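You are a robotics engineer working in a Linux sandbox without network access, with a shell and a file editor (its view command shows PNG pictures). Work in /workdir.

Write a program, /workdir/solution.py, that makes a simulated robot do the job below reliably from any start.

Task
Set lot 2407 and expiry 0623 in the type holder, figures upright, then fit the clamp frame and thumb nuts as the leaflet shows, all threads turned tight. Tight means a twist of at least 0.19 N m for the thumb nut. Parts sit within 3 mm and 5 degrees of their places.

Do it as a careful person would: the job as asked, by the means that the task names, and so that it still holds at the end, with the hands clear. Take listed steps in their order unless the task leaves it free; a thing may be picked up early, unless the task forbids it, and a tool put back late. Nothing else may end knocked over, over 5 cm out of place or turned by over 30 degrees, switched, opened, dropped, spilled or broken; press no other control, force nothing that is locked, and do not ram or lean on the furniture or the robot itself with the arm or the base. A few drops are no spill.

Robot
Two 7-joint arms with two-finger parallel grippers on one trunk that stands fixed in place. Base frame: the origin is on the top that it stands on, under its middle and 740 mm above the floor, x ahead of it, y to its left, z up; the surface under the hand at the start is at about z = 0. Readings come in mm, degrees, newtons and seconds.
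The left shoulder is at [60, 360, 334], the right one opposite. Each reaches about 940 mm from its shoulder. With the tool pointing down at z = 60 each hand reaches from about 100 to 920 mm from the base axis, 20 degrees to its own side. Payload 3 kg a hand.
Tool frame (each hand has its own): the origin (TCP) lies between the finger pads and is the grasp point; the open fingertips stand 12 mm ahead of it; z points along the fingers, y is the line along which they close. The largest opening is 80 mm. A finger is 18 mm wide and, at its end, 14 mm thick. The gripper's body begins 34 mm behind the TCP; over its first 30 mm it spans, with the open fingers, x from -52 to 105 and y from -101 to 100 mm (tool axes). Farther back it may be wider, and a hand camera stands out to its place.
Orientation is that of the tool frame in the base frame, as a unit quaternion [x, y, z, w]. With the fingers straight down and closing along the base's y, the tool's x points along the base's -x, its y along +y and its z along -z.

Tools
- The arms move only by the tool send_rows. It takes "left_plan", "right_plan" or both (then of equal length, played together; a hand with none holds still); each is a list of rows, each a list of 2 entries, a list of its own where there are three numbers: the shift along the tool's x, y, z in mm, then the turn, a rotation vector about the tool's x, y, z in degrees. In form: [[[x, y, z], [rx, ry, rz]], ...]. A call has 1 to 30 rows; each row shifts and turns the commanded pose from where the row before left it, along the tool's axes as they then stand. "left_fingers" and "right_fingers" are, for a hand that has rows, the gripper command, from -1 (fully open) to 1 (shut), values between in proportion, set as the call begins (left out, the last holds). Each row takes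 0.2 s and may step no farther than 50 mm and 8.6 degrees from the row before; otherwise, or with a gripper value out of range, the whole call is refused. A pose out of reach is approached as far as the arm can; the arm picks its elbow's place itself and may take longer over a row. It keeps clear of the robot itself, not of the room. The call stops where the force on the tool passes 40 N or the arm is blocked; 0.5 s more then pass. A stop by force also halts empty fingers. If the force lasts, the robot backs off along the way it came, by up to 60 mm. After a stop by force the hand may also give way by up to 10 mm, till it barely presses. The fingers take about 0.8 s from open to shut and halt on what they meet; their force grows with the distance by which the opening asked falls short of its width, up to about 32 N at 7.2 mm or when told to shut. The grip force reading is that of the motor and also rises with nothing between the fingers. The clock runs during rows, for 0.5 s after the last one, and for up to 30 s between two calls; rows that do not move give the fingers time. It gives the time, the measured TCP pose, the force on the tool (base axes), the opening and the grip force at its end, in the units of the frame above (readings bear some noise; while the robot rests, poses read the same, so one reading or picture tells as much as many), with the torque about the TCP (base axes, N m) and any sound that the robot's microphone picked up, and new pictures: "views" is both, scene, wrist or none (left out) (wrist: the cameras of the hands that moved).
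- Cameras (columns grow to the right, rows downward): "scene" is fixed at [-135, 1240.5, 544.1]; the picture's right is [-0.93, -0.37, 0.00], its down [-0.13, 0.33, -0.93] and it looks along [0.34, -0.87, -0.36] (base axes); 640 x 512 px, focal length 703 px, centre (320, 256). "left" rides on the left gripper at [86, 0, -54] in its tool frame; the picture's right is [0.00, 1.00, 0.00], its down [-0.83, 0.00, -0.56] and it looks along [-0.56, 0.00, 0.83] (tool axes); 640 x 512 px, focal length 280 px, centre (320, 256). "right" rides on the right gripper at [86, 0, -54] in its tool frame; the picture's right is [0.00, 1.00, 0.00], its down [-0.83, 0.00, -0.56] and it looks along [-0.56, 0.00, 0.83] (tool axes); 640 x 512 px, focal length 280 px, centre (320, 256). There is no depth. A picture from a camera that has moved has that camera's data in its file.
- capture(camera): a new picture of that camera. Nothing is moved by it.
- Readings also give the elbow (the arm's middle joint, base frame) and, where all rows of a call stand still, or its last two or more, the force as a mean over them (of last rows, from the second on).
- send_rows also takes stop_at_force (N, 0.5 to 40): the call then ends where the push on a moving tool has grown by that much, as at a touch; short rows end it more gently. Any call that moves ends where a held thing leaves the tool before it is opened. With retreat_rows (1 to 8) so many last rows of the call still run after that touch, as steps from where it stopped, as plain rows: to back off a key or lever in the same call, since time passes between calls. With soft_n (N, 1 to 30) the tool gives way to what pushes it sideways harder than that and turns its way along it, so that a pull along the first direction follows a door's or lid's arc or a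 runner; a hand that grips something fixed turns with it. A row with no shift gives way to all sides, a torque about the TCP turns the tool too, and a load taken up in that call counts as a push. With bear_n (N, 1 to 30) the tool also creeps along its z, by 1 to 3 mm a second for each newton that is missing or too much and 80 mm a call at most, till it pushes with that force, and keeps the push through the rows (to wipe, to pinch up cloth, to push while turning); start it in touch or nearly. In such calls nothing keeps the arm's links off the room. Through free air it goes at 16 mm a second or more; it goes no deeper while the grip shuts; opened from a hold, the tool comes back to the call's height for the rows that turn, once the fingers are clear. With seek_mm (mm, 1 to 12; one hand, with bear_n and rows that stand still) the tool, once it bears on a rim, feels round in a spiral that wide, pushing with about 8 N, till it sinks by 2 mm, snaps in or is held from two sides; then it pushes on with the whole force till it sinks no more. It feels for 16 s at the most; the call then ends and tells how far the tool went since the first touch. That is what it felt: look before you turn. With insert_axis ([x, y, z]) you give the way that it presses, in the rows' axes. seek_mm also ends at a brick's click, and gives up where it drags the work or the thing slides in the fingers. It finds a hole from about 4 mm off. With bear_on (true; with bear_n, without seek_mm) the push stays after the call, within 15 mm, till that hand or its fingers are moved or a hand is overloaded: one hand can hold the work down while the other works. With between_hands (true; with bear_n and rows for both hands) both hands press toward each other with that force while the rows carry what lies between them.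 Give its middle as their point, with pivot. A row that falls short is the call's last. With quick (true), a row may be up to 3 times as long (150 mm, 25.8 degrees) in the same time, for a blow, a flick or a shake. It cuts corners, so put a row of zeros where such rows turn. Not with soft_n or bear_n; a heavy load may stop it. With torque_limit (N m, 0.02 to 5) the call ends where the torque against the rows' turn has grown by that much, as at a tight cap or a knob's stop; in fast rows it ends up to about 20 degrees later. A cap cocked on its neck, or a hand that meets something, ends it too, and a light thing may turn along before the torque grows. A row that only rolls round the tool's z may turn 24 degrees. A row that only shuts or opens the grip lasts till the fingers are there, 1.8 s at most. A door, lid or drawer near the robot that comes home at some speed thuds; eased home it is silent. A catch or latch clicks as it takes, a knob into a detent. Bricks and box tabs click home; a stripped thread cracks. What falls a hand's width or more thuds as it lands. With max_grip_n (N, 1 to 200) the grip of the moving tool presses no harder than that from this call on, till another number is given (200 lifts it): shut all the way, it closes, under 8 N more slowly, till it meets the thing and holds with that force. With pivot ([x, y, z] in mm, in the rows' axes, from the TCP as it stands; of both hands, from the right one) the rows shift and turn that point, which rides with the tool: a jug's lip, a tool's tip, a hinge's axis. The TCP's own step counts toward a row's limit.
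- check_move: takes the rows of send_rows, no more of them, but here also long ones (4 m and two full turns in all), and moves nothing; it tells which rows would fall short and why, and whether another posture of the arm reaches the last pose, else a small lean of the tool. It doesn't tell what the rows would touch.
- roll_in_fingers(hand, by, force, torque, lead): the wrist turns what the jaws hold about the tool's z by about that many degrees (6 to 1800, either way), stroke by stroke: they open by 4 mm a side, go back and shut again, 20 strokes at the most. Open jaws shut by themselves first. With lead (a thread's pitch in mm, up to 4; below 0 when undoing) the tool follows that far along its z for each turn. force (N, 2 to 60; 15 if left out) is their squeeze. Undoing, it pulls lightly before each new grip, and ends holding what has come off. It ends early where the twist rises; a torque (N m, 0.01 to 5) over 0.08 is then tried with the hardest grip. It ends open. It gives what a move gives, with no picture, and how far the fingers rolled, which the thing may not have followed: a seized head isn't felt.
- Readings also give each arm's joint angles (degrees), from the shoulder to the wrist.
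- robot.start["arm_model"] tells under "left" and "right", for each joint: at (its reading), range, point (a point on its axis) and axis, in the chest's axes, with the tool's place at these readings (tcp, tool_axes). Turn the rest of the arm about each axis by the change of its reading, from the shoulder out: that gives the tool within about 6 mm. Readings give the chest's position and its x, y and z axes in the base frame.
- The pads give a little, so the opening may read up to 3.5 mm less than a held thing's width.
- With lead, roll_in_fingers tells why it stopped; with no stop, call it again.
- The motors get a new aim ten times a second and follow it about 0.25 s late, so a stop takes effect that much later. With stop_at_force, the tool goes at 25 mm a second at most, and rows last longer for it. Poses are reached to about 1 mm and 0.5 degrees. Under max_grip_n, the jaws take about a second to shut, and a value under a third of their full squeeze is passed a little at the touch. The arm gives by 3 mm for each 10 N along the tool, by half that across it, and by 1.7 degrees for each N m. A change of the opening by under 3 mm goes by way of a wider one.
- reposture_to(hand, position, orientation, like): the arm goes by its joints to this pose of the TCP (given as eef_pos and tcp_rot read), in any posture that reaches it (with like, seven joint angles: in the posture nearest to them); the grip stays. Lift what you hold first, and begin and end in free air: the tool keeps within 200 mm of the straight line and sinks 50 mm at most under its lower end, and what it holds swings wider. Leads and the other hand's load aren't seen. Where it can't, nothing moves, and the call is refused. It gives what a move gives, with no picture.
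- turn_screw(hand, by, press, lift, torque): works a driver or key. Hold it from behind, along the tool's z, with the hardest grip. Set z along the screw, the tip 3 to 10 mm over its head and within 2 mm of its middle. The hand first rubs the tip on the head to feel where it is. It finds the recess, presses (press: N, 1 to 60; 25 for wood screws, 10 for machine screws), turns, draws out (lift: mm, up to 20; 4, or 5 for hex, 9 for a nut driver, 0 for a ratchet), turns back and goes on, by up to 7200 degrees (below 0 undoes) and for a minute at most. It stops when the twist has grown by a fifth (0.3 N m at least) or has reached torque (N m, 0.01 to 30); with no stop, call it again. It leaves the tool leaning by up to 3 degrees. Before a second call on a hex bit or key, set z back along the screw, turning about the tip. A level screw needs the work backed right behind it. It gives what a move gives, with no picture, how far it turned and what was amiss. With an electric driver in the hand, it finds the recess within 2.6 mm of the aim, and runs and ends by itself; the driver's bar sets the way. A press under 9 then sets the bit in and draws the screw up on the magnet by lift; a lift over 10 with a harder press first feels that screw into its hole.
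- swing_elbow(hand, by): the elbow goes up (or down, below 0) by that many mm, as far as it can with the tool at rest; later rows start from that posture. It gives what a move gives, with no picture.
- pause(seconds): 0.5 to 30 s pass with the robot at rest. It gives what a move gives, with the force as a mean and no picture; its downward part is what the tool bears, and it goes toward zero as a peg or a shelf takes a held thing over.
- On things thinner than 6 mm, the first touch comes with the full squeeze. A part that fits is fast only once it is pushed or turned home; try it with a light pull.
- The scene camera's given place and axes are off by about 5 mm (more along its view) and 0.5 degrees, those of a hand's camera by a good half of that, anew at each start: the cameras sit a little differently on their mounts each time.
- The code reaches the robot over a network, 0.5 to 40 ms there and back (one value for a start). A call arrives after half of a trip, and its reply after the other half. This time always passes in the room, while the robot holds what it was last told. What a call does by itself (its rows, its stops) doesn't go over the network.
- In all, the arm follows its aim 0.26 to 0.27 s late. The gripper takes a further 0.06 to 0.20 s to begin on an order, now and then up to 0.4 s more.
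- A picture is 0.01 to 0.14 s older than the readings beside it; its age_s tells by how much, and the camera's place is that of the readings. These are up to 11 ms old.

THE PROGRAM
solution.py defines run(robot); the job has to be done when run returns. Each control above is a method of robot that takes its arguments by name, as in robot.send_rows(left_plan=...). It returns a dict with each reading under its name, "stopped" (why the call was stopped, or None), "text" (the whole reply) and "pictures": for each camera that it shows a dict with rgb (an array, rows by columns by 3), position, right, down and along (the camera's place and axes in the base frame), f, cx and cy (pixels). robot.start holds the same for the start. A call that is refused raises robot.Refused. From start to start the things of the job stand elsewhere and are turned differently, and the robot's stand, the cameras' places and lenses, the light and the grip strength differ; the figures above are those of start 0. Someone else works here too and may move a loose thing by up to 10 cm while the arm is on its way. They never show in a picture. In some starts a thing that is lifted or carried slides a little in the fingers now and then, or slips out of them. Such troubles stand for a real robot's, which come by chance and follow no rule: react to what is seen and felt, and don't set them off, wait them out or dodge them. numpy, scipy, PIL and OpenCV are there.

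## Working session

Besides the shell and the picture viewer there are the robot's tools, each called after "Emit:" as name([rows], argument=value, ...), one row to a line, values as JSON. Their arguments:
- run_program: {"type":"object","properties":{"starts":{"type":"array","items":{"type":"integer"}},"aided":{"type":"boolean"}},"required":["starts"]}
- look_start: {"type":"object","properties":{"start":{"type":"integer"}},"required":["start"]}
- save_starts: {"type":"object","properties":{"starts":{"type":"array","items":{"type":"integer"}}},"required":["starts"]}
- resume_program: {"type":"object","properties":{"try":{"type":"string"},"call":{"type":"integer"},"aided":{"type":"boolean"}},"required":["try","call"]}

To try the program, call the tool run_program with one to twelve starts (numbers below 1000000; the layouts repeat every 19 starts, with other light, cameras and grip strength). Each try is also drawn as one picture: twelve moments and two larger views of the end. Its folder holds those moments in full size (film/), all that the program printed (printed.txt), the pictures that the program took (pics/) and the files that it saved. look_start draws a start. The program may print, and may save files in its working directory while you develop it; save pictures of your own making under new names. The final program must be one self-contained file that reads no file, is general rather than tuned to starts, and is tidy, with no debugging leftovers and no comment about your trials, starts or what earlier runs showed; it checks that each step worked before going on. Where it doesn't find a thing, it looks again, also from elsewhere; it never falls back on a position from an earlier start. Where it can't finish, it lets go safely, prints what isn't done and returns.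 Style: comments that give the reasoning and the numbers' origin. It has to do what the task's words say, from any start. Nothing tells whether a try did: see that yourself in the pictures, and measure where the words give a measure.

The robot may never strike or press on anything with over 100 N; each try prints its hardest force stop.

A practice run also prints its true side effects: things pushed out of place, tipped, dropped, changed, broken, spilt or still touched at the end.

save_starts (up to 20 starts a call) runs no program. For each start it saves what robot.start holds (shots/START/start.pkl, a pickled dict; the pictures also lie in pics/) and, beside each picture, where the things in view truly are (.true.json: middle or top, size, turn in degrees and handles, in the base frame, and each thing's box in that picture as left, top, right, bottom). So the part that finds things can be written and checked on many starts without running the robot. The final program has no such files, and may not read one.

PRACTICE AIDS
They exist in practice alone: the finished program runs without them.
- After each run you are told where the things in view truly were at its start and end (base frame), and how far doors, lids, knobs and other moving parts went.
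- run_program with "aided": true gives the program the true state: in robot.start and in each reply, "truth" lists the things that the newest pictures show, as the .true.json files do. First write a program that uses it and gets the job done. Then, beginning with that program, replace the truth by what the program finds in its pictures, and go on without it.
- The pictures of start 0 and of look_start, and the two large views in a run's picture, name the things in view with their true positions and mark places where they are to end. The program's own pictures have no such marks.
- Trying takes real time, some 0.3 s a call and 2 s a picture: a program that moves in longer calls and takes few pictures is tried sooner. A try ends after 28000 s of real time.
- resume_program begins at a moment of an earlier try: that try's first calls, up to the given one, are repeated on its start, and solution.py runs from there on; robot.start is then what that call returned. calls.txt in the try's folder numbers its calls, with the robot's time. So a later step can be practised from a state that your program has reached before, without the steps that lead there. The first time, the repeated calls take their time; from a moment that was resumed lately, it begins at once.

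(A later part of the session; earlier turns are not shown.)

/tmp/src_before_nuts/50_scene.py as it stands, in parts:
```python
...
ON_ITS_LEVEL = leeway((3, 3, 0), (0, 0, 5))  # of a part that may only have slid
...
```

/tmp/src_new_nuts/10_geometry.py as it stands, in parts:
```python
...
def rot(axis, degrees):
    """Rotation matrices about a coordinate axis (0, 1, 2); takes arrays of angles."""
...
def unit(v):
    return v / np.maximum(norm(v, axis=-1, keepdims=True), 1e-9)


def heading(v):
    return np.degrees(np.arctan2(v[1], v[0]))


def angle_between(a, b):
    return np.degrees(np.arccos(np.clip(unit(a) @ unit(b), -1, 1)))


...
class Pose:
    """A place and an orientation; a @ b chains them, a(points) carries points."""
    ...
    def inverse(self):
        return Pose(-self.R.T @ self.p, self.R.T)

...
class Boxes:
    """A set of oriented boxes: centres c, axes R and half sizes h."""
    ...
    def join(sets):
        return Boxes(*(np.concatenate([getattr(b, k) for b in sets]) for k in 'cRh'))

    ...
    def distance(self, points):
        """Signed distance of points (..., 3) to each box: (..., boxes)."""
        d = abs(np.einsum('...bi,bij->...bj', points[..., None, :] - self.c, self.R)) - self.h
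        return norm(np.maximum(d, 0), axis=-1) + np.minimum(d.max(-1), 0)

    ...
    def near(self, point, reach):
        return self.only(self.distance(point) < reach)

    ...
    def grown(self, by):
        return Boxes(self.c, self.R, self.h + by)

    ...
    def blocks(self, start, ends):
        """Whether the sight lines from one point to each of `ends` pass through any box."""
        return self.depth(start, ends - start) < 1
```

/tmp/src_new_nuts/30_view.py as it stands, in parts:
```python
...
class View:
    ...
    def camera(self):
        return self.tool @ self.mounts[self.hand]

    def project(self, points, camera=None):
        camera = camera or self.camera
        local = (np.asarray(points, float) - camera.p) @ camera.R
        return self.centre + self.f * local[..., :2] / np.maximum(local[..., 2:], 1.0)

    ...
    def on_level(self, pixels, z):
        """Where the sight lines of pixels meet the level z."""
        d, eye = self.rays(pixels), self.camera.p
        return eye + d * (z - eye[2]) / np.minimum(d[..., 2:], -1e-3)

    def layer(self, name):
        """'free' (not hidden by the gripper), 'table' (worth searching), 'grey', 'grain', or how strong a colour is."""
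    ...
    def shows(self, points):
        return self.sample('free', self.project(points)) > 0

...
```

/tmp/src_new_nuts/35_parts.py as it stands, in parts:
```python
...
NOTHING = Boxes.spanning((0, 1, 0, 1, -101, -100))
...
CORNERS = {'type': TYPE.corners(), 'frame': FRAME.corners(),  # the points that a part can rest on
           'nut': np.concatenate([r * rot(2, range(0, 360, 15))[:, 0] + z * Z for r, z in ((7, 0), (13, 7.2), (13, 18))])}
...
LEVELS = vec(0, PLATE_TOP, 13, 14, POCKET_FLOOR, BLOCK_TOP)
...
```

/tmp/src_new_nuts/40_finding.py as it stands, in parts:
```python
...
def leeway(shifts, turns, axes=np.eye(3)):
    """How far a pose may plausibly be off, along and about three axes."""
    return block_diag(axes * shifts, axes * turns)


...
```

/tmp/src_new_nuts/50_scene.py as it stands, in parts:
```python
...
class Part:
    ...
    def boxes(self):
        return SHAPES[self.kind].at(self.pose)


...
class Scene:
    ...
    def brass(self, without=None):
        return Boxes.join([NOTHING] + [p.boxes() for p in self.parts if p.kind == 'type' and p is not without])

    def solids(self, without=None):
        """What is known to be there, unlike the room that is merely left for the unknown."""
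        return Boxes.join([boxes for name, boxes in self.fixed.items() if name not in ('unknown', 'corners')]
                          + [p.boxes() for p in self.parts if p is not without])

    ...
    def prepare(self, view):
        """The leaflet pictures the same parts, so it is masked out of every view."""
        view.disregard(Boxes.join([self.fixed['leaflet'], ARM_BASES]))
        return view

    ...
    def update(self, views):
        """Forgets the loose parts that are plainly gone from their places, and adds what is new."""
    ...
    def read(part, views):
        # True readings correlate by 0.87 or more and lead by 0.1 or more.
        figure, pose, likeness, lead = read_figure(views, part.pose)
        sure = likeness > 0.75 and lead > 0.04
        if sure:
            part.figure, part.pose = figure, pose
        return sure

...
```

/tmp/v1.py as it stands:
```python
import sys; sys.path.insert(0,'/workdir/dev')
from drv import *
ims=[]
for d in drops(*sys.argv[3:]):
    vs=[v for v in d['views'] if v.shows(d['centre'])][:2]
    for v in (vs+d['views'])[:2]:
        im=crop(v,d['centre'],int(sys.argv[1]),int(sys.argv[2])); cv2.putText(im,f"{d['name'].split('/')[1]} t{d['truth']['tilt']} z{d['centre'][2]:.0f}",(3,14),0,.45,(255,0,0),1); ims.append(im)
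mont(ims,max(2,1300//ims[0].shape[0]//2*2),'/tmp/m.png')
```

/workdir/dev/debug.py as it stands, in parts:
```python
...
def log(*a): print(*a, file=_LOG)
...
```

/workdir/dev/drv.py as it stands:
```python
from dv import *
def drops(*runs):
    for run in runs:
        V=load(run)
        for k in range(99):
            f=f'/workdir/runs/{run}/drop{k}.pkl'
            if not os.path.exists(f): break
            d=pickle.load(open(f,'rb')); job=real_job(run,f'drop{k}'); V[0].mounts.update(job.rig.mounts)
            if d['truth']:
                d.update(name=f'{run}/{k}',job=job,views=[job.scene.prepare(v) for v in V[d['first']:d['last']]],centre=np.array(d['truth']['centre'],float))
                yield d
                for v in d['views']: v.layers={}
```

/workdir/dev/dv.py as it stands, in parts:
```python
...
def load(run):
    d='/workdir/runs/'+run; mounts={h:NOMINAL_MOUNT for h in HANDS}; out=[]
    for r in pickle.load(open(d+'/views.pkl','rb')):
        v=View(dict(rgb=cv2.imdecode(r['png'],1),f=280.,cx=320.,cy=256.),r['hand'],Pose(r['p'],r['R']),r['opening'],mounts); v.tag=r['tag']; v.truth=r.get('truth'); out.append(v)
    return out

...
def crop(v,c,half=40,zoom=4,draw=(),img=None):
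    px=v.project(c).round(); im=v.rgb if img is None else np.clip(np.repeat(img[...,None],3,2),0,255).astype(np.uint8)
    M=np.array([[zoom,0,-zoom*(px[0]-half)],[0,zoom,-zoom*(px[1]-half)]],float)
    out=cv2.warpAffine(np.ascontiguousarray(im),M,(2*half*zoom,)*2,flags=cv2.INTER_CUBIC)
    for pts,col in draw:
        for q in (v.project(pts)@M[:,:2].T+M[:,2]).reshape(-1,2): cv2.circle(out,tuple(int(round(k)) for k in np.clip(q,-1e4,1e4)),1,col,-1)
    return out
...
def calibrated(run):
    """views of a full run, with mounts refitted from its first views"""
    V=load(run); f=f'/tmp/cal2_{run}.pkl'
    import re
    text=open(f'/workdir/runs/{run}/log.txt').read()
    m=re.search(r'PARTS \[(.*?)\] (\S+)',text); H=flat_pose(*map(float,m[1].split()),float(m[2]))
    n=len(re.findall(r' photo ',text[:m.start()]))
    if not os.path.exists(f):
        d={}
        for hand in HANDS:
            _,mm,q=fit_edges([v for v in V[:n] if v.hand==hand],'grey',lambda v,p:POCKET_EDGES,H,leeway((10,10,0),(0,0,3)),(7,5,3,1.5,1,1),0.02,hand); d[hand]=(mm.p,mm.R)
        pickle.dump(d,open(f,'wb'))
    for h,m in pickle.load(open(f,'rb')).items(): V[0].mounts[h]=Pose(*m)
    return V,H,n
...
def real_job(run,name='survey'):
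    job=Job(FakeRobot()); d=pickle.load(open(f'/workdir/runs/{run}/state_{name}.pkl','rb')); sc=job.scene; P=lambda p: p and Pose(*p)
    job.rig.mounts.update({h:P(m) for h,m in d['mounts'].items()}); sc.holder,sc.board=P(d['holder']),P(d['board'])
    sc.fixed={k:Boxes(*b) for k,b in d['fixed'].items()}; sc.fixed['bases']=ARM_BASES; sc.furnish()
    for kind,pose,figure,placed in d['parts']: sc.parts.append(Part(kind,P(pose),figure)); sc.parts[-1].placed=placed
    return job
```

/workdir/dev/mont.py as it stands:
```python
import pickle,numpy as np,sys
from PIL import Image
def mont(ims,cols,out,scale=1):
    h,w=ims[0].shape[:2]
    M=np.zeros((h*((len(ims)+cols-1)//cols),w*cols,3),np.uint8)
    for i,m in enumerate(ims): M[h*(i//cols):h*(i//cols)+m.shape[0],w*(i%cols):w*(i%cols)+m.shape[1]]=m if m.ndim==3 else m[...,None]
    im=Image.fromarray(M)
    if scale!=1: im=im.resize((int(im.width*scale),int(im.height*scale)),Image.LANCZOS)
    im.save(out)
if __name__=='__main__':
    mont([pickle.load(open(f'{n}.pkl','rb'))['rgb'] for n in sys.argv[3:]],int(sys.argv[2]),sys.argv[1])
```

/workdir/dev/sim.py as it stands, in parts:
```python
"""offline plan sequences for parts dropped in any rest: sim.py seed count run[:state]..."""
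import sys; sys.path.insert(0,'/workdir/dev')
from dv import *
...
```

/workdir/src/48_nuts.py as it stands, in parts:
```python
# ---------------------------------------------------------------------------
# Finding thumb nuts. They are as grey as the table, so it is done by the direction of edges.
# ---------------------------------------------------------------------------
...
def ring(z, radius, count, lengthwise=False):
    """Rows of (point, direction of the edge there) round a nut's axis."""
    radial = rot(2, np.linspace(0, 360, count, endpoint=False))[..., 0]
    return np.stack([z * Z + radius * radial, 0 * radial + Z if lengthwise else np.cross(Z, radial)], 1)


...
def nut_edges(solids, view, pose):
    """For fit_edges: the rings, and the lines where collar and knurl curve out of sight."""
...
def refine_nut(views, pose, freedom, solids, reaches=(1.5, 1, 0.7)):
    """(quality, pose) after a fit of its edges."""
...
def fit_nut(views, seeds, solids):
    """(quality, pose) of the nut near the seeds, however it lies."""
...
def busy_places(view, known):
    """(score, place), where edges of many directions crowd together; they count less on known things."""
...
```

```bash
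cd /workdir && cat > /tmp/t4.py <<'EOF'
# rank of the true nuts among the busy places, and the quality of false ones
import sys; sys.path.insert(0,'/workdir/dev')
from drv import *
import time,re
def analyse(name,sc,views,truths,n=8):
    sc.parts=[p for p in sc.parts if p.kind!='nut' or p.placed]
    known=Boxes.join([b for k,b in sc.fixed.items() if k not in('table','wall','unknown')]+[p.boxes() for p in sc.parts]).grown(3); solids=sc.solids()
    spots=sorted(((s,p,v) for v in views for s,p in busy_places(v,known)),key=lambda f:-f[0]); tried=[]; out=[]; t=time.time(); left=list(truths); false=[]
    for s,p,v in spots:
        if any(norm(p-q)<14 for q in tried) or sc.brass().grown(3).blocks(v.camera.p,p[None])[0]: continue
        tried.append(p); hit=[c for c in truths if norm(np.cross(unit(p-v.camera.p),c-p))<14]
        if hit:
            if any(hit[0] is l for l in left): left=[l for l in left if l is not hit[0]]
            else: continue
        if hit or len(tried)<=n:
            seeds=np.array([v.on_level(v.project(p),z+11)-11*Z for z in (*LEVELS,40,46)]); seeds=seeds[(solids.distance(seeds).min(1)<7)&(solids.distance(seeds+12*Z).min(1)>0)]
            if not len(seeds): continue
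            use=sorted([w for w in views if w.shows(p)],key=lambda w:norm(w.camera.p-p))[:3]
            q,pose=fit_nut(use or [v],seeds,solids.near(p,90))
            if hit: out.append(f'#{len(tried)} s{s:.2f} n{len(use)} q{q:.2f} t{angle_between(pose.R[:,2],Z):.0f} off{norm(pose(9*Z)-hit[0]):.1f}')
            else: false.append((round(float(q),2),len(use),sc.holder.inverse()(pose.p).round().tolist()))
    print(name,out,'MISSED'*len(left),'false',sorted(false)[::-1][:2],f'{time.time()-t:.0f}s',flush=True)
if sys.argv[1]=='survey':
  for run in sys.argv[2:]:
    V=load(run); job=real_job(run); V[0].mounts.update(job.rig.mounts); text=open(f'runs/{run}/log.txt',errors='ignore').read()
    n=len(re.findall(r' photo ',text[:text.index('PARTS')])); views=[job.scene.prepare(v) for v in V[:8]]
    T={tuple(t['centre']):np.array(t['centre']) for v in V[:8] for t in v.truth if t['name']=='thumb nut'}
    analyse(run,job.scene,views,list(T.values()))
else:
  for d in drops(*sys.argv[2:]):
    sc=d['job'].scene; vs=d['views'][-3:-1]
    T={tuple(t['centre']):np.array(t['centre']) for v in vs for t in v.truth if t['name']=='thumb nut' and v.shows(np.array(t['centre']))}
    analyse(d['name'],sc,vs,list(T.values()),3)
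EOF
(python /tmp/t4.py survey 031_start64 031_start65 031_start66 031_start70 031_start71 031_start73 031_start75 026_start57 026_start59 026_start61 026_start62 026_start63 026_start69 > /tmp/o1.txt 2>&1 &  python /tmp/t4.py drops 036_start65 037_start66 038_start73 > /tmp/o2.txt 2>&1; wait); cat /tmp/o1.txt /tmp/o2.txt | cut -c1-220
```

```text
031_start64 ['#12 s0.43 n3 q0.51 t0 off0.2', '#18 s0.35 n3 q0.53 t0 off0.3']  false [(0.53, 3, [149.0, -318.0, 0.0]), (0.31, 2, [-26.0, -60.0, 13.0])] 19s
031_start65 ['#13 s0.39 n3 q0.51 t0 off0.5', '#18 s0.37 n3 q0.54 t0 off0.6']  false [(0.32, 3, [20.0, -166.0, 2.0]), (0.31, 3, [-33.0, 42.0, 32.0])] 38s
031_start66 ['#19 s0.39 n3 q0.50 t0 off0.7', '#20 s0.39 n2 q0.57 t0 off0.8']  false [(0.37, 2, [-32.0, 47.0, 21.0]), (0.37, 2, [-33.0, 50.0, 31.0])] 22s
031_start70 ['#6 s0.55 n3 q0.46 t0 off0.7', '#12 s0.42 n3 q0.56 t0 off0.8']  false [(0.31, 2, [347.0, -411.0, 13.0]), (0.3, 3, [-31.0, 48.0, 13.0])] 33s
031_start71 ['#16 s0.39 n2 q0.55 t0 off0.4', '#23 s0.32 n3 q0.54 t0 off0.3']  false [(0.36, 2, [-33.0, 50.0, 31.0]), (0.31, 3, [-33.0, -23.0, 13.0])] 18s
031_start73 ['#11 s0.47 n3 q0.52 t0 off0.1', '#19 s0.37 n3 q0.49 t0 off1.1']  false [(0.36, 2, [-32.0, 54.0, 26.0]), (0.31, 2, [336.0, -411.0, 13.0])] 22s
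031_start75 ['#4 s0.57 n3 q0.58 t0 off0.5', '#16 s0.38 n3 q0.52 t0 off0.5']  false [(0.33, 3, [-32.0, 39.0, 13.0]), (0.32, 3, [204.0, -278.0, 27.0])] 35s
026_start57 ['#11 s0.41 n3 q0.50 t0 off0.2', '#14 s0.38 n3 q0.52 t0 off0.2']  false [(0.34, 1, [-80.0, 342.0, 21.0]), (0.32, 3, [-32.0, 32.0, 21.0])] 20s
026_start59 ['#18 s0.39 n3 q0.57 t0 off1.0', '#19 s0.38 n3 q0.52 t0 off0.2']  false [(0.36, 3, [149.0, -75.0, 5.0]), (0.36, 2, [-33.0, 50.0, 26.0])] 17s
026_start61 ['#10 s0.50 n3 q0.46 t0 off0.6', '#24 s0.38 n2 q0.50 t0 off0.1']  false [(0.38, 2, [-33.0, 50.0, 31.0]), (0.38, 2, [-33.0, 50.0, 31.0])] 20s
026_start62 ['#14 s0.40 n2 q0.51 t0 off0.6', '#15 s0.37 n3 q0.55 t0 off0.8']  false [(0.36, 3, [-31.0, 62.0, 27.0]), (0.33, 3, [-33.0, 46.0, 32.0])] 26s
026_start63 ['#8 s0.43 n2 q0.56 t0 off0.5', '#12 s0.40 n3 q0.57 t0 off0.6']  false [(0.34, 1, [342.0, -422.0, 5.0]), (0.3, 3, [-31.0, 49.0, 18.0])] 19s
026_start69 ['#10 s0.51 n3 q0.59 t0 off0.1', '#14 s0.43 n3 q0.47 t0 off0.8']  false [(0.6, 3, [40.0, -71.0, 0.0]), (0.35, 2, [-26.0, -59.0, 13.0])] 34s
036_start65/0 ['#2 s0.33 n2 q0.48 t0 off0.9', '#3 s0.31 n2 q0.47 t0 off1.1']  false [(0.47, 2, [76.0, 17.0, 0.0])] 1s
036_start65/1 ['#3 s0.58 n2 q0.52 t180 off0.5', '#6 s0.37 n2 q0.42 t0 off0.6']  false [(0.39, 1, [128.0, 173.0, 5.0]), (0.32, 2, [-32.0, 38.0, 13.0])] 11s
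036_start65/2 ['#1 s0.52 n2 q0.41 t129 off1.4', '#4 s0.37 n2 q0.54 t0 off0.6']  false [(0.23, 2, [118.0, -194.0, 13.0])] 6s
036_start65/3 ['#1 s0.60 n2 q0.57 t90 off1.0', '#8 s0.39 n2 q0.51 t0 off0.7']  false [(0.22, 2, [82.0, 141.0, 13.0]), (0.2, 2, [54.0, 104.0, 23.0])] 4s
036_start65/4 ['#5 s0.39 n1 q0.26 t50 off30.2', '#18 s0.11 n2 q0.57 t0 off0.1']  false [(0.34, 2, [-34.0, 39.0, 18.0]), (0.29, 2, [-33.0, -64.0, 21.0])] 18s
036_start65/5 ['#1 s0.55 n2 q0.44 t90 off0.3']  false [(0.28, 1, [223.0, -641.0, 5.0]), (0.21, 2, [337.0, -416.0, 13.0])] 1s
036_start65/6 ['#1 s0.63 n2 q0.57 t180 off0.2']  false [(0.25, 1, [266.0, -213.0, 3.0]), (0.2, 2, [0.0, -148.0, 13.0])] 4s
036_start65/7 ['#3 s0.46 n2 q0.50 t50 off0.2']  false [(0.34, 2, [50.0, 107.0, 13.0]), (0.21, 2, [-32.0, -53.0, 13.0])] 8s
036_start65/8 ['#1 s0.60 n2 q0.58 t180 off0.7']  false [(0.19, 2, [160.0, 26.0, 13.0]), (0.18, 2, [189.0, 64.0, 13.0])] 3s
036_start65/9 ['#1 s0.57 n2 q0.55 t180 off0.7']  false [(0.26, 2, [5.0, -148.0, 13.0]), (0.26, 2, [-41.0, -148.0, 21.0])] 9s
036_start65/10 ['#1 s0.57 n2 q0.55 t180 off0.3', '#2 s0.57 n2 q0.50 t90 off1.2']  false [(0.24, 2, [61.0, 112.0, 13.0])] 3s
036_start65/11 ['#1 s0.67 n2 q0.49 t90 off1.0', '#11 s0.28 n2 q0.58 t180 off0.7']  false [(0.57, 2, [15.0, 112.0, 58.0]), (0.29, 2, [-32.0, 42.0, 22.0])] 14s
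036_start65/12 ['#2 s0.34 n2 q0.51 t0 off0.1']  false [(0.37, 1, [31.0, -160.0, 13.0]), (0.12, 2, [166.0, -654.0, 5.0])] 1s
037_start66/0 ['#1 s0.53 n2 q0.49 t50 off0.2', '#6 s0.37 n2 q0.46 t0 off0.6']  false [(0.49, 2, [116.0, 152.0, 5.0]), (0.27, 2, [-31.0, 50.0, 18.0])] 11s
037_start66/1 ['#2 s0.63 n2 q0.58 t180 off0.7']  false [(0.41, 2, [-32.0, 38.0, 13.0]), (0.37, 2, [-32.0, -26.0, 13.0])] 11s
037_start66/2 ['#1 s0.56 n2 q0.42 t50 off0.6']  false [(0.26, 1, [147.0, -268.0, 10.0])] 1s
037_start66/3 ['#1 s0.65 n2 q0.52 t180 off0.6', '#3 s0.50 n2 q0.49 t0 off0.4']  false [(0.3, 2, [154.0, 179.0, 13.0])] 2s
037_start66/4 ['#3 s0.50 n2 q0.37 t50 off0.6', '#4 s0.36 n2 q0.60 t0 off0.2']  false [(0.32, 2, [155.0, 120.0, 5.0]), (0.27, 1, [37.0, 127.0, 9.0])] 2s
037_start66/5 ['#3 s0.46 n2 q0.43 t50 off0.3']  false [(0.46, 1, [-35.0, -11.0, 23.0]), (0.36, 2, [-36.0, 53.0, 26.0])] 8s
037_start66/6 ['#1 s0.64 n2 q0.58 t180 off0.5', '#3 s0.52 n2 q0.27 t90 off10.2']  false [(0.26, 1, [34.0, -135.0, 5.0])] 2s
037_start66/7 ['#1 s0.57 n2 q0.49 t50 off0.8'] MISSED false [(0.44, 2, [51.0, 63.0, 5.0]), (0.35, 1, [123.0, -118.0, 13.0])] 5s
037_start66/8 ['#1 s0.59 n2 q0.53 t180 off0.7', '#3 s0.41 n2 q0.53 t0 off0.1']  false [(0.25, 2, [151.0, 182.0, 19.0])] 2s
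037_start66/9 ['#5 s0.43 n1 q0.35 t180 off1.0', '#11 s0.14 n2 q0.60 t0 off0.1']  false [(0.37, 2, [-34.0, 38.0, 18.0]), (0.3, 2, [108.0, -249.0, 21.0])] 20s
037_start66/10 ['#1 s0.60 n2 q0.57 t180 off0.6', '#2 s0.60 n2 q0.57 t180 off0.2']  false [(0.31, 1, [22.0, 126.0, 25.0])] 4s
037_start66/11 ['#1 s0.66 n2 q0.55 t180 off0.7', '#2 s0.50 n2 q0.41 t50 off0.2']  false [(0.27, 2, [119.0, -114.0, 13.0])] 2s
037_start66/12 ['#1 s0.71 n2 q0.54 t180 off0.4', '#2 s0.46 n2 q0.45 t90 off0.1']  false [(0.28, 2, [137.0, 186.0, 13.0])] 3s
037_start66/13 ['#2 s0.36 n2 q0.53 t0 off0.4']  false [(0.34, 2, [-30.0, 58.0, 5.0]), (0.33, 2, [-30.0, 58.0, 5.0])] 16s
037_start66/14 ['#17 s0.14 n2 q0.58 t0 off0.1']  false [(0.42, 2, [-35.0, 40.0, 18.0]), (0.34, 2, [-35.0, -28.0, 13.0])] 17s
037_start66/15 [] MISSED false [(0.3, 1, [21.0, 157.0, 27.0]), (0.28, 1, [24.0, 138.0, 27.0])] 4s
037_start66/16 ['#1 s0.57 n2 q0.53 t180 off0.3']  false [(0.29, 1, [-220.0, 77.0, 13.0]), (0.2, 1, [-277.0, 121.0, 13.0])] 1s
037_start66/17 ['#1 s0.62 n2 q0.52 t180 off0.5', '#4 s0.44 n2 q0.51 t50 off1.3']  false [(0.33, 2, [165.0, -240.0, 13.0]), (0.31, 1, [138.0, 168.0, 13.0])] 4s
038_start73/0 ['#1 s0.41 n2 q0.42 t90 off1.4', '#2 s0.37 n1 q0.42 t0 off1.3']  false [(0.32, 1, [90.0, 247.0, 24.0])] 3s
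038_start73/1 ['#1 s0.65 n2 q0.51 t90 off0.9', '#5 s0.34 n1 q0.62 t0 off0.6']  false [(0.3, 2, [-34.0, -30.0, 20.0]), (0.29, 2, [-34.0, 32.0, 21.0])] 20s
038_start73/2 ['#3 s0.61 n2 q0.63 t180 off0.3', '#4 s0.45 n1 q0.46 t0 off0.4']  false [(0.35, 1, [356.0, -410.0, 13.0]), (0.34, 1, [51.0, -204.0, 22.0])] 2s
038_start73/3 ['#1 s0.33 n1 q0.45 t0 off0.9', '#2 s0.33 n2 q0.51 t0 off0.1']  false [(0.32, 2, [-30.0, 50.0, 18.0])] 10s
038_start73/4 ['#3 s0.62 n2 q0.47 t153 off0.8', '#6 s0.41 n2 q0.45 t0 off0.2']  false [(0.41, 2, [-34.0, -22.0, 13.0]), (0.31, 2, [-34.0, 48.0, 13.0])] 10s
038_start73/5 ['#4 s0.35 n2 q0.40 t0 off0.7', '#5 s0.26 n2 q0.55 t162 off0.8']  false [(0.37, 2, [-32.0, 52.0, 13.0]), (0.35, 1, [95.0, -288.0, 26.0])] 18s
038_start73/6 ['#1 s0.63 n2 q0.60 t180 off0.3']  false [(0.33, 1, [36.0, 154.0, 27.0])] 3s
038_start73/7 ['#1 s0.56 n2 q0.50 t90 off0.6', '#4 s0.31 n1 q0.44 t0 off0.5']  false [(0.25, 2, [-28.0, 51.0, 26.0]), (0.21, 2, [-29.0, -39.0, 13.0])] 18s
038_start73/8 ['#1 s0.61 n2 q0.50 t90 off0.9']  false [(0.36, 1, [115.0, -73.0, 0.0]), (0.29, 2, [341.0, -410.0, 13.0])] 1s
038_start73/9 ['#1 s0.63 n1 q0.50 t90 off6.5', '#14 s0.14 n2 q0.58 t0 off0.1']  false [(0.31, 2, [-31.0, -67.0, 21.0]), (0.29, 1, [130.0, 170.0, 9.0])] 8s
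038_start73/10 ['#1 s0.52 n2 q0.43 t50 off0.6']  false [(0.28, 2, [-32.0, 50.0, 18.0]), (0.25, 2, [25.0, 118.0, 21.0])] 10s
038_start73/11 ['#2 s0.57 n2 q0.34 t90 off1.9']  false [(0.33, 1, [136.0, 190.0, 19.0]), (0.27, 1, [24.0, -129.0, 13.0])] 3s
038_start73/12 ['#5 s0.44 n2 q0.27 t72 off2.9', '#6 s0.41 n1 q0.36 t90 off0.3']  false [(0.38, 1, [33.0, -133.0, 13.0]), (0.34, 1, [151.0, 174.0, 13.0])] 3s
038_start73/13 [] MISSED false [(0.48, 1, [-39.0, -17.0, 27.0]), (0.41, 1, [-42.0, 43.0, 35.0])] 6s
```

```bash
cd /workdir && cat > /tmp/t5.py <<'EOF'
# false quality on the labels from close by; quality of held nuts and of nuts before they are taken
import sys; sys.path.insert(0,'/workdir/dev')
from drv import *
import re
for run in sys.argv[1:]:
    V=load(run); job=real_job(run); sc=job.scene; V[0].mounts.update(job.rig.mounts); solids=sc.solids(); out=[]
    for xy in ((-32,50),(-33,38),(-32,-26),(-32,-60),(0,-146),(22,142)):
        p=sc.holder((*xy,19)); use=[v for v in V[8:14] if v.shows(p) and not solids.blocks(v.camera.p,p[None])[0]][:2]
        if len(use)==2:
            q,pose=fit_nut(use,np.array([p-11*Z]),solids.near(p,90)); out.append(f'{q:.2f}/{angle_between(pose.R[:,2],Z):.0f}/{solids.distance(pose(CORNERS["nut"])).min():.0f}')
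    print(run,'labels',*out); out=[]
    for i,v in enumerate(V[14:],14):
        for t in v.truth:
            c=np.array(t['centre'],float)
            if t['name']=='thumb nut' and norm(c-v.tool.p)<75:
                q,pose=refine_nut([v],Pose(c-9*Z),leeway((2,2,1),0),NOTHING); qi,_=refine_nut([v],Pose(c+9*Z,rot(0,180)),leeway((2,2,1),0),NOTHING)
                out.append(f"{i}:{'H' if v.opening<27 else ''}z{c[2]:.0f} q{q:.2f} inv{qi:.2f} d{norm(pose(9*Z)-c):.1f};")
    print('    ',*out,flush=True)
EOF
python /tmp/t5.py 031_start64 031_start65 031_start66 031_start70 031_start73 031_start75 026_start57 026_start59 030_start69 | cut -c1-600
```

```text
031_start64 labels 0.29/50/-0 0.28/90/-1 0.21/70/-1 0.19/50/0 0.15/180/-13 0.14/50/0
     49:z9 q0.41 inv0.30 d0.6; 50:Hz81 q0.49 inv0.07 d0.5; 51:z49 q0.57 inv0.22 d0.6; 52:z9 q0.51 inv0.27 d0.4; 53:Hz81 q0.44 inv0.06 d0.2; 54:z49 q0.55 inv0.27 d0.6;
031_start65 labels 0.28/90/0 0.28/90/0 0.21/50/0 0.21/108/1 0.11/50/-14 0.13/50/-14
     51:z9 q0.44 inv0.26 d0.6; 52:Hz81 q0.44 inv0.07 d1.0; 53:z49 q0.60 inv0.31 d0.2; 54:z9 q0.46 inv0.26 d0.6; 55:Hz82 q0.45 inv0.16 d0.7; 56:z49 q0.44 inv0.35 d0.4;
031_start66 labels 0.28/90/-0 0.24/158/1 0.21/129/0 0.23/107/1 0.13/116/-11 0.16/50/-12
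     32:z9 q0.45 inv0.26 d0.9; 46:z9 q0.47 inv0.26 d0.2; 47:Hz81 q0.35 inv0.11 d0.4; 48:z49 q0.56 inv0.30 d0.9; 49:z9 q0.43 inv0.28 d1.0; 50:Hz81 q0.39 inv0.16 d0.4; 51:z49 q0.53 inv0.31 d0.9;
031_start70 labels 0.25/90/0 0.24/90/0 0.16/132/-1 0.20/110/1 0.10/50/-14 0.15/50/0
     69:z9 q0.43 inv0.24 d0.2; 70:Hz79 q0.41 inv0.10 d0.4; 71:z49 q0.56 inv0.30 d1.1; 72:z9 q0.49 inv0.29 d0.3; 73:Hz78 q0.38 inv0.18 d0.6; 74:z49 q0.44 inv0.32 d0.6;
031_start73 labels 0.22/90/-0 0.31/90/0 0.21/69/-2 0.21/50/0 0.20/72/-3 0.13/50/0
     49:z9 q0.57 inv0.26 d0.6; 50:Hz81 q0.44 inv0.17 d0.8; 51:z49 q0.43 inv0.29 d0.3; 52:z9 q0.51 inv0.29 d0.5; 53:Hz81 q0.37 inv0.14 d0.1; 54:z49 q0.42 inv0.34 d0.5;
031_start75 labels 0.25/90/0 0.25/160/1 0.19/90/0 0.19/50/0 0.12/50/-14 0.13/50/-13
     58:z9 q0.40 inv0.28 d0.6; 59:Hz81 q0.43 inv0.13 d0.7; 60:z49 q0.55 inv0.30 d0.9; 61:z9 q0.45 inv0.37 d1.0; 62:Hz82 q0.38 inv0.26 d0.3; 63:z9 q0.45 inv0.37 d0.7; 64:z9 q0.51 inv0.30 d0.3; 65:Hz81 q0.47 inv0.10 d0.5; 66:z49 q0.54 inv0.31 d0.8;
026_start57 labels 0.23/50/-5 0.24/180/-1 0.20/180/0 0.19/90/0 0.17/50/1 0.12/50/-14
     46:z9 q0.60 inv0.25 d0.7; 49:z9 q0.52 inv0.30 d0.8; 52:z9 q0.55 inv0.31 d0.6; 55:z9 q0.58 inv0.26 d0.5; 58:z9 q0.52 inv0.31 d0.5; 61:z9 q0.61 inv0.25 d0.8; 62:Hz81 q0.32 inv0.10 d0.8; 63:z49 q0.54 inv0.29 d0.3; 64:z9 q0.48 inv0.26 d0.6; 65:Hz81 q0.44 inv0.15 d0.9; 66:z49 q0.49 inv0.28 d0.7;
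026_start59 labels 0.28/90/0 0.29/90/0 0.18/50/0 0.19/111/1 0.08/90/-13 0.12/90/-0
     49:z9 q0.50 inv0.28 d0.5; 50:Hz81 q0.41 inv0.08 d0.5; 51:z49 q0.50 inv0.28 d0.2; 52:z9 q0.47 inv0.24 d0.5; 53:Hz81 q0.37 inv0.11 d0.3; 54:z49 q0.58 inv0.32 d1.0;Traceback (most recent call last):
  File "/tmp/t5.py", line 6, in <module>
    V=load(run); job=real_job(run); sc=job.scene; V[0].mounts.update(job.rig.mounts); solids=sc.solids(); out=[]
                     ~~~~~~~~^^^^^
  File "/workdir/dev/dv.py", line 61, in real_job
    job=Job(FakeRobot()); d=pickle.load(open(f'/workdir/runs/{run}/state_{name}.pkl','rb')); sc=job.scene; P=lambda p: p and Pose(*p)
                                        ~~~~^^^^^^^^^^^^^^^^^^^^^^^^^^^^^^^^^^^^^^^^^^^^^^
FileNotFoundError: [Errno 2] No such file or directory: '/workdir/runs/030_start69/state_survey.pkl'
```

```bash
cd /workdir && grep -a -h 'in hand' runs/02[2-9]_*/log.txt runs/03[01]_*/log.txt | python -c "
import sys,re,numpy as np
for l in sys.stdin:
    a=[np.array(x.split(),float) for x in re.findall(r'\[(.*?)\]',l)]
    if len(a)==3 and (np.abs(a[1]).max()>2.5 or np.abs(a[2]).max()>5 or a[0].max()<0.35): print(l.strip())
" | head -70; grep -a -c 'in hand' runs/02[2-9]_*/log.txt runs/03[01]_*/log.txt | awk -F: '{s+=$2} END {print s}'; grep -a -B1 -A1 'has slipped\|has shifted' runs/02[2-9]_*/log.txt runs/03[01]_*/log.txt | grep -a TROUBLE | cut -c1-110 | uniq -c
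```

```text
in hand [0.09 0.29 0.4 ] [10.34  0.19  1.75] [-0.   -8.09  0.  ] 35.5
in hand [0.6 0.6 0.7] [ 3.1   0.12 -2.  ] [ 0.   -1.88  0.  ] 25.6
in hand [0.23 0.23 0.2 ] [-0.38  0.07 -0.82] [0. 0. 0.] 25.4
in hand [0.15 0.15 0.17] [-0.06 -0.07  0.76] [-0.  0. -0.] 25.4
in hand [0.07 0.07 0.07] [-0.12  0.    0.12] [-0.  0.  0.] 25.6
in hand [0.17 0.17 0.2 ] [ 0.18  0.02 -0.94] [ 0. -0. -0.] 24.5
in hand [0.1 0.1 0.2] [-1.05  0.07 -0.2 ] [ 0.    2.54 -0.  ] 24.8
in hand [0.28 0.28 0.25] [-0.47 -0.04 -0.71] [-0.  0. -0.] 24.6
in hand [0.07 0.07 0.1 ] [0.63 0.01 0.83] [ 0. -0. -0.] 24.5
in hand [0.23 0.23 0.17] [-0.59 -0.   -0.36] [ 0.  0. -0.] 24.7
in hand [0.05 0.05 0.17] [-1.13  0.06  0.45] [ 0.    3.59 -0.  ] 24.3
in hand [0.12 0.12 0.15] [ 0.62 -0.05  0.91] [-0. -0. -0.] 24.4
in hand [0.2  0.2  0.28] [-0.44  0.08 -0.76] [ 0.  0. -0.] 24.8
in hand [0.12 0.12 0.1 ] [ 0.09  0.01 -0.46] [ 0.  0. -0.] 24.6
in hand [0.15 0.15 0.2 ] [-0.45  0.06 -0.74] [0.01 0.   0.  ] 24.7
in hand [0.12 0.12 0.15] [-0.03 -0.01  0.35] [-0.  0.  0.] 25.9
in hand [0.1  0.1  0.15] [0.66 0.01 0.45] [ 0. -0. -0.] 25.4
in hand [0.23 0.23 0.23] [ 0.15  0.03 -1.32] [ 0. -0. -0.] 25.5
in hand [0.2  0.2  0.23] [-0.36  0.07 -0.72] [ 0.  0. -0.] 24.9
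in hand [0.91 0.91 0.91] [-4.27 -0.    3.41] [-0.    0.01 -0.  ] 15.0
in hand [0.92 0.92 0.92] [-0.24 -0.13  3.57] [-0. -0. -0.] 15.0
394
      2 runs/023_start51/log.txt:TROUBLE the type has slipped
      1 runs/023_start55/log.txt:TROUBLE the type has slipped
      1 runs/025_start60/log.txt:TROUBLE the type has shifted in the fingers
      1 runs/025_start63/log.txt:TROUBLE the type has slipped
      1 runs/029_start63/log.txt:TROUBLE the frame has shifted in the fingers
      1 runs/029_start63/log.txt:TROUBLE the nut has shifted in the fingers
      1 runs/031_start75/log.txt:TROUBLE the type has slipped
```

```bash
cd /workdir && cat > /tmp/t6.py <<'EOF'
import sys; sys.path.insert(0,'/workdir/dev')
from drv import *
ims=[]
for run,ref,ids in (('030_start69','026_start69',(45,51,57,63,75,81)),('029_start63','026_start63',(82,83))):
    V=load(run); job=real_job(ref); V[0].mounts.update(job.rig.mounts)
    for i in ids:
        v=V[i]; T=[t for t in v.truth if t['name']=='thumb nut' and norm(t['centre']-v.tool.p)<40][0]; c=np.array(T['centre'],float)
        R=rot(2,heading(v.tool.R[:,1])); q,pose=refine_nut([v],Pose(c-9*Z,R),leeway((2,.3,2),(.1,8,.1),v.tool.R),NOTHING,(3,2,1,.7))
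        print(run,i,T['tilt'],v.tool.inverse()(c),round(angle_between(v.tool.R[:,2],-Z)),'q',round(q,2),pose(9*Z)-c,angle_between(pose.R[:,2],Z).round())
        ims.append(crop(v,c,80,2,[(pose(nut_edges(NOTHING,v,pose)[:,0]),(255,0,0))]))
mont(ims,4,'/tmp/m.png')
EOF
python /tmp/t6.py
```

```text
030_start69 45 1 [-0.1  -0.41  3.3 ] 0 q 0.46 [-0.23  0.45 -0.6 ] 0.0
030_start69 51 0 [ 0.06 -0.31  3.4 ] 0 q 0.38 [-0.28  0.32 -0.51] 0.0
030_start69 57 0 [-0.79 -0.57  3.7 ] 0 q 0.45 [ 0.27 -0.24 -0.29] 0.0
030_start69 63 0 [ 1.34 -0.33  3.5 ] 0 q 0.44 [-0.15  0.17 -0.6 ] 1.0
030_start69 75 0 [0.36 0.23 4.1 ] 0 q 0.44 [ 1.14 -0.48 -0.69] 4.0
030_start69 81 0 [-0.86  0.42  3.7 ] 0 q 0.4 [-0.09  0.37 -0.51] 1.0
029_start63 82 1 [ 0.86 -0.31 10.33] 15 q 0.39 [-0.15 -0.59 -0.04] 2.0
029_start63 83 1 [ 0.79 -0.3  10.56] 15 q 0.33 [-0.14 -0.34  0.21] 2.0
```

View /tmp/m.png

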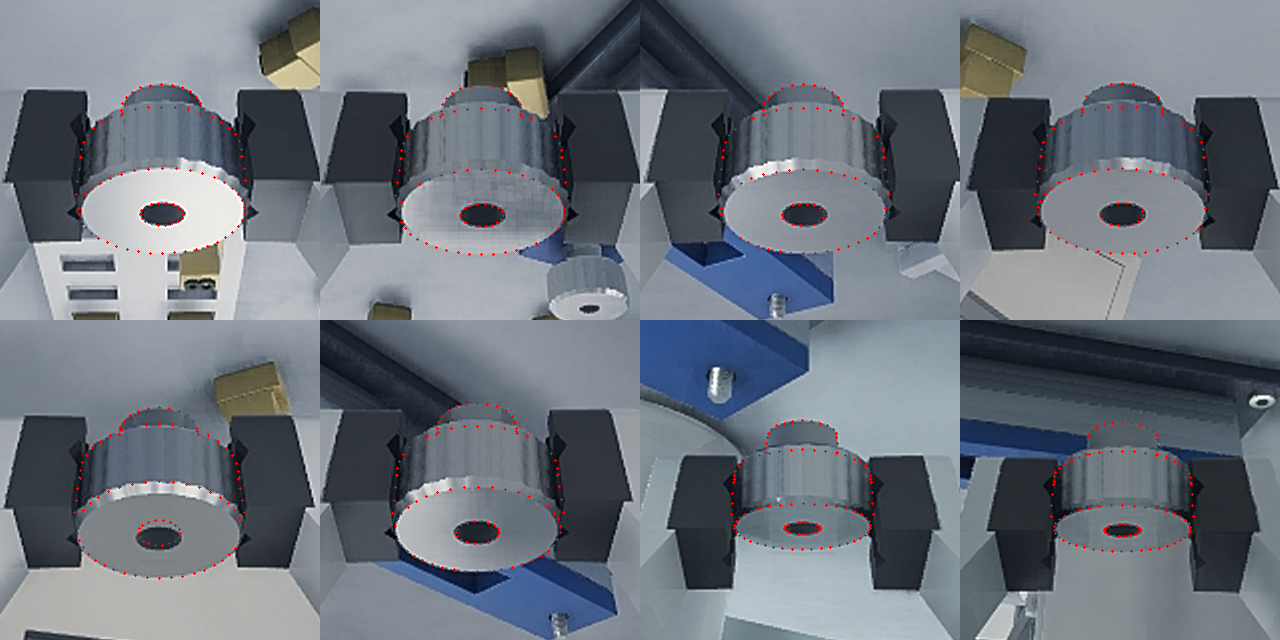

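```bash
cd /workdir && cat > /tmp/t7.py <<'EOF'
import sys; sys.path.insert(0,'/workdir/dev')
import dv
from drv import *
data=[]
for run in ('031_start64','031_start65','031_start66','031_start70','031_start73','031_start75','026_start57','026_start59'):
    V=load(run); job=real_job(run); V[0].mounts.update(job.rig.mounts)
    for v in V[14:]:
        for t in v.truth:
            c=np.array(t['centre'],float)
            if t['name']=='thumb nut' and norm(c-v.tool.p)<75 and len(data)<200:
                v.layer('grey'); v.layers={k:v.layers[k] for k in('grey','grain','free')}; data.append((v,c))
    del V
rng=np.random.default_rng(0); E=rng.normal(0,.8,(len(data),3))
for name,rings in dict(now=[ring(8.8,13,40),ring(18,12.3,40)],a=[ring(8.3,13,40),ring(18,12.1,40)],b=[ring(8.3,13,40),ring(18,12.1,40),ring(17,13,40)],c=[ring(8,13,40),ring(18,12.0,40),ring(17,13,20)],d=[ring(8,12.8,40),ring(18,12.0,40),ring(17,12.8,20)],e=[ring(8.3,12.8,40),ring(18,11.9,40)]).items():
    dv.NUT_RINGS=np.concatenate([ring(0,3.4,18),ring(0,7,24),ring(18,3.2,18)]+rings); dv.NUT_PROFILE=(0,7,7.1,8.3,17,18),(7,7,9.5,12.9,12.9,12)
    R=[]
    for (v,c),e in zip(data,E):
        held=v.opening<27; F=leeway((3,.3,3),.1,v.tool.R) if held else ON_ITS_LEVEL
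        q,pose=refine_nut([v],Pose(c-9*Z+F[:3,:3]@e/3),F,NOTHING,(3,2,1,.7)); R.append((held,q,*v.tool.R.T@(pose(9*Z)-c)))
    R=np.array(R)
    print(name,*[f'{"held" if h else "free"} q{np.percentile(R[R[:,0]==h,1],(0,50))} bias{R[R[:,0]==h,2:].mean(0)} sd{R[R[:,0]==h,2:].std(0)}' for h in (0,1)])
EOF
python /tmp/t7.py
```

```text
now free q[0.4  0.51] bias[ 0.19  0.02 -0.02] sd[0.29 0.29 0.07] held q[0.32 0.41] bias[-0.37 -0.07  0.34] sd[0.64 0.16 0.39]
a free q[0.41 0.54] bias[ 0.    0.02 -0.02] sd[0.25 0.27 0.07] held q[0.36 0.49] bias[ 0.15 -0.08 -0.03] sd[0.46 0.17 0.29]
b free q[0.52 0.66] bias[ 0.04  0.03 -0.01] sd[0.25 0.27 0.05] held q[0.43 0.55] bias[ 0.12 -0.08 -0.02] sd[0.64 0.17 0.35]
c free q[0.49 0.6 ] bias[-0.02  0.02 -0.01] sd[0.24 0.26 0.05] held q[0.42 0.53] bias[ 0.06 -0.08 -0.  ] sd[0.52 0.18 0.28]
d free q[0.48 0.61] bias[ 0.03  0.03 -0.01] sd[0.25 0.27 0.06] held q[0.41 0.52] bias[ 0.34 -0.08 -0.15] sd[0.49 0.17 0.26]
e free q[0.43 0.55] bias[ 0.05  0.01 -0.01] sd[0.26 0.26 0.06] held q[0.13 0.49] bias[ 0.82 -0.09 -0.34] sd[0.45 0.17 0.54]
```

```bash
cd /workdir && python /tmp/v1.py 160 1 033_start64 034_start64; grep -a -h DROP runs/03[34]_*/log.txt
```

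```text
DROP 0 frame beside 1 3 (array([108.,   2.,  14.]), -89.0, 4)
DROP 1 frame over 3 5 (array([ 0., -1., 36.]), -90.0, 0)
DROP 0 frame beside 1 3 (array([80., -2.,  4.]), -95.0, 180)
DROP 1 frame near 3 5 (array([ 13., 237.,  14.]), -168.0, 4)
DROP 2 frame beside 5 7 (array([84.,  4.,  4.]), -87.0, 180)
DROP 3 frame over 7 9 (array([-65.,  -3.,   4.]), -90.0, 0)
```

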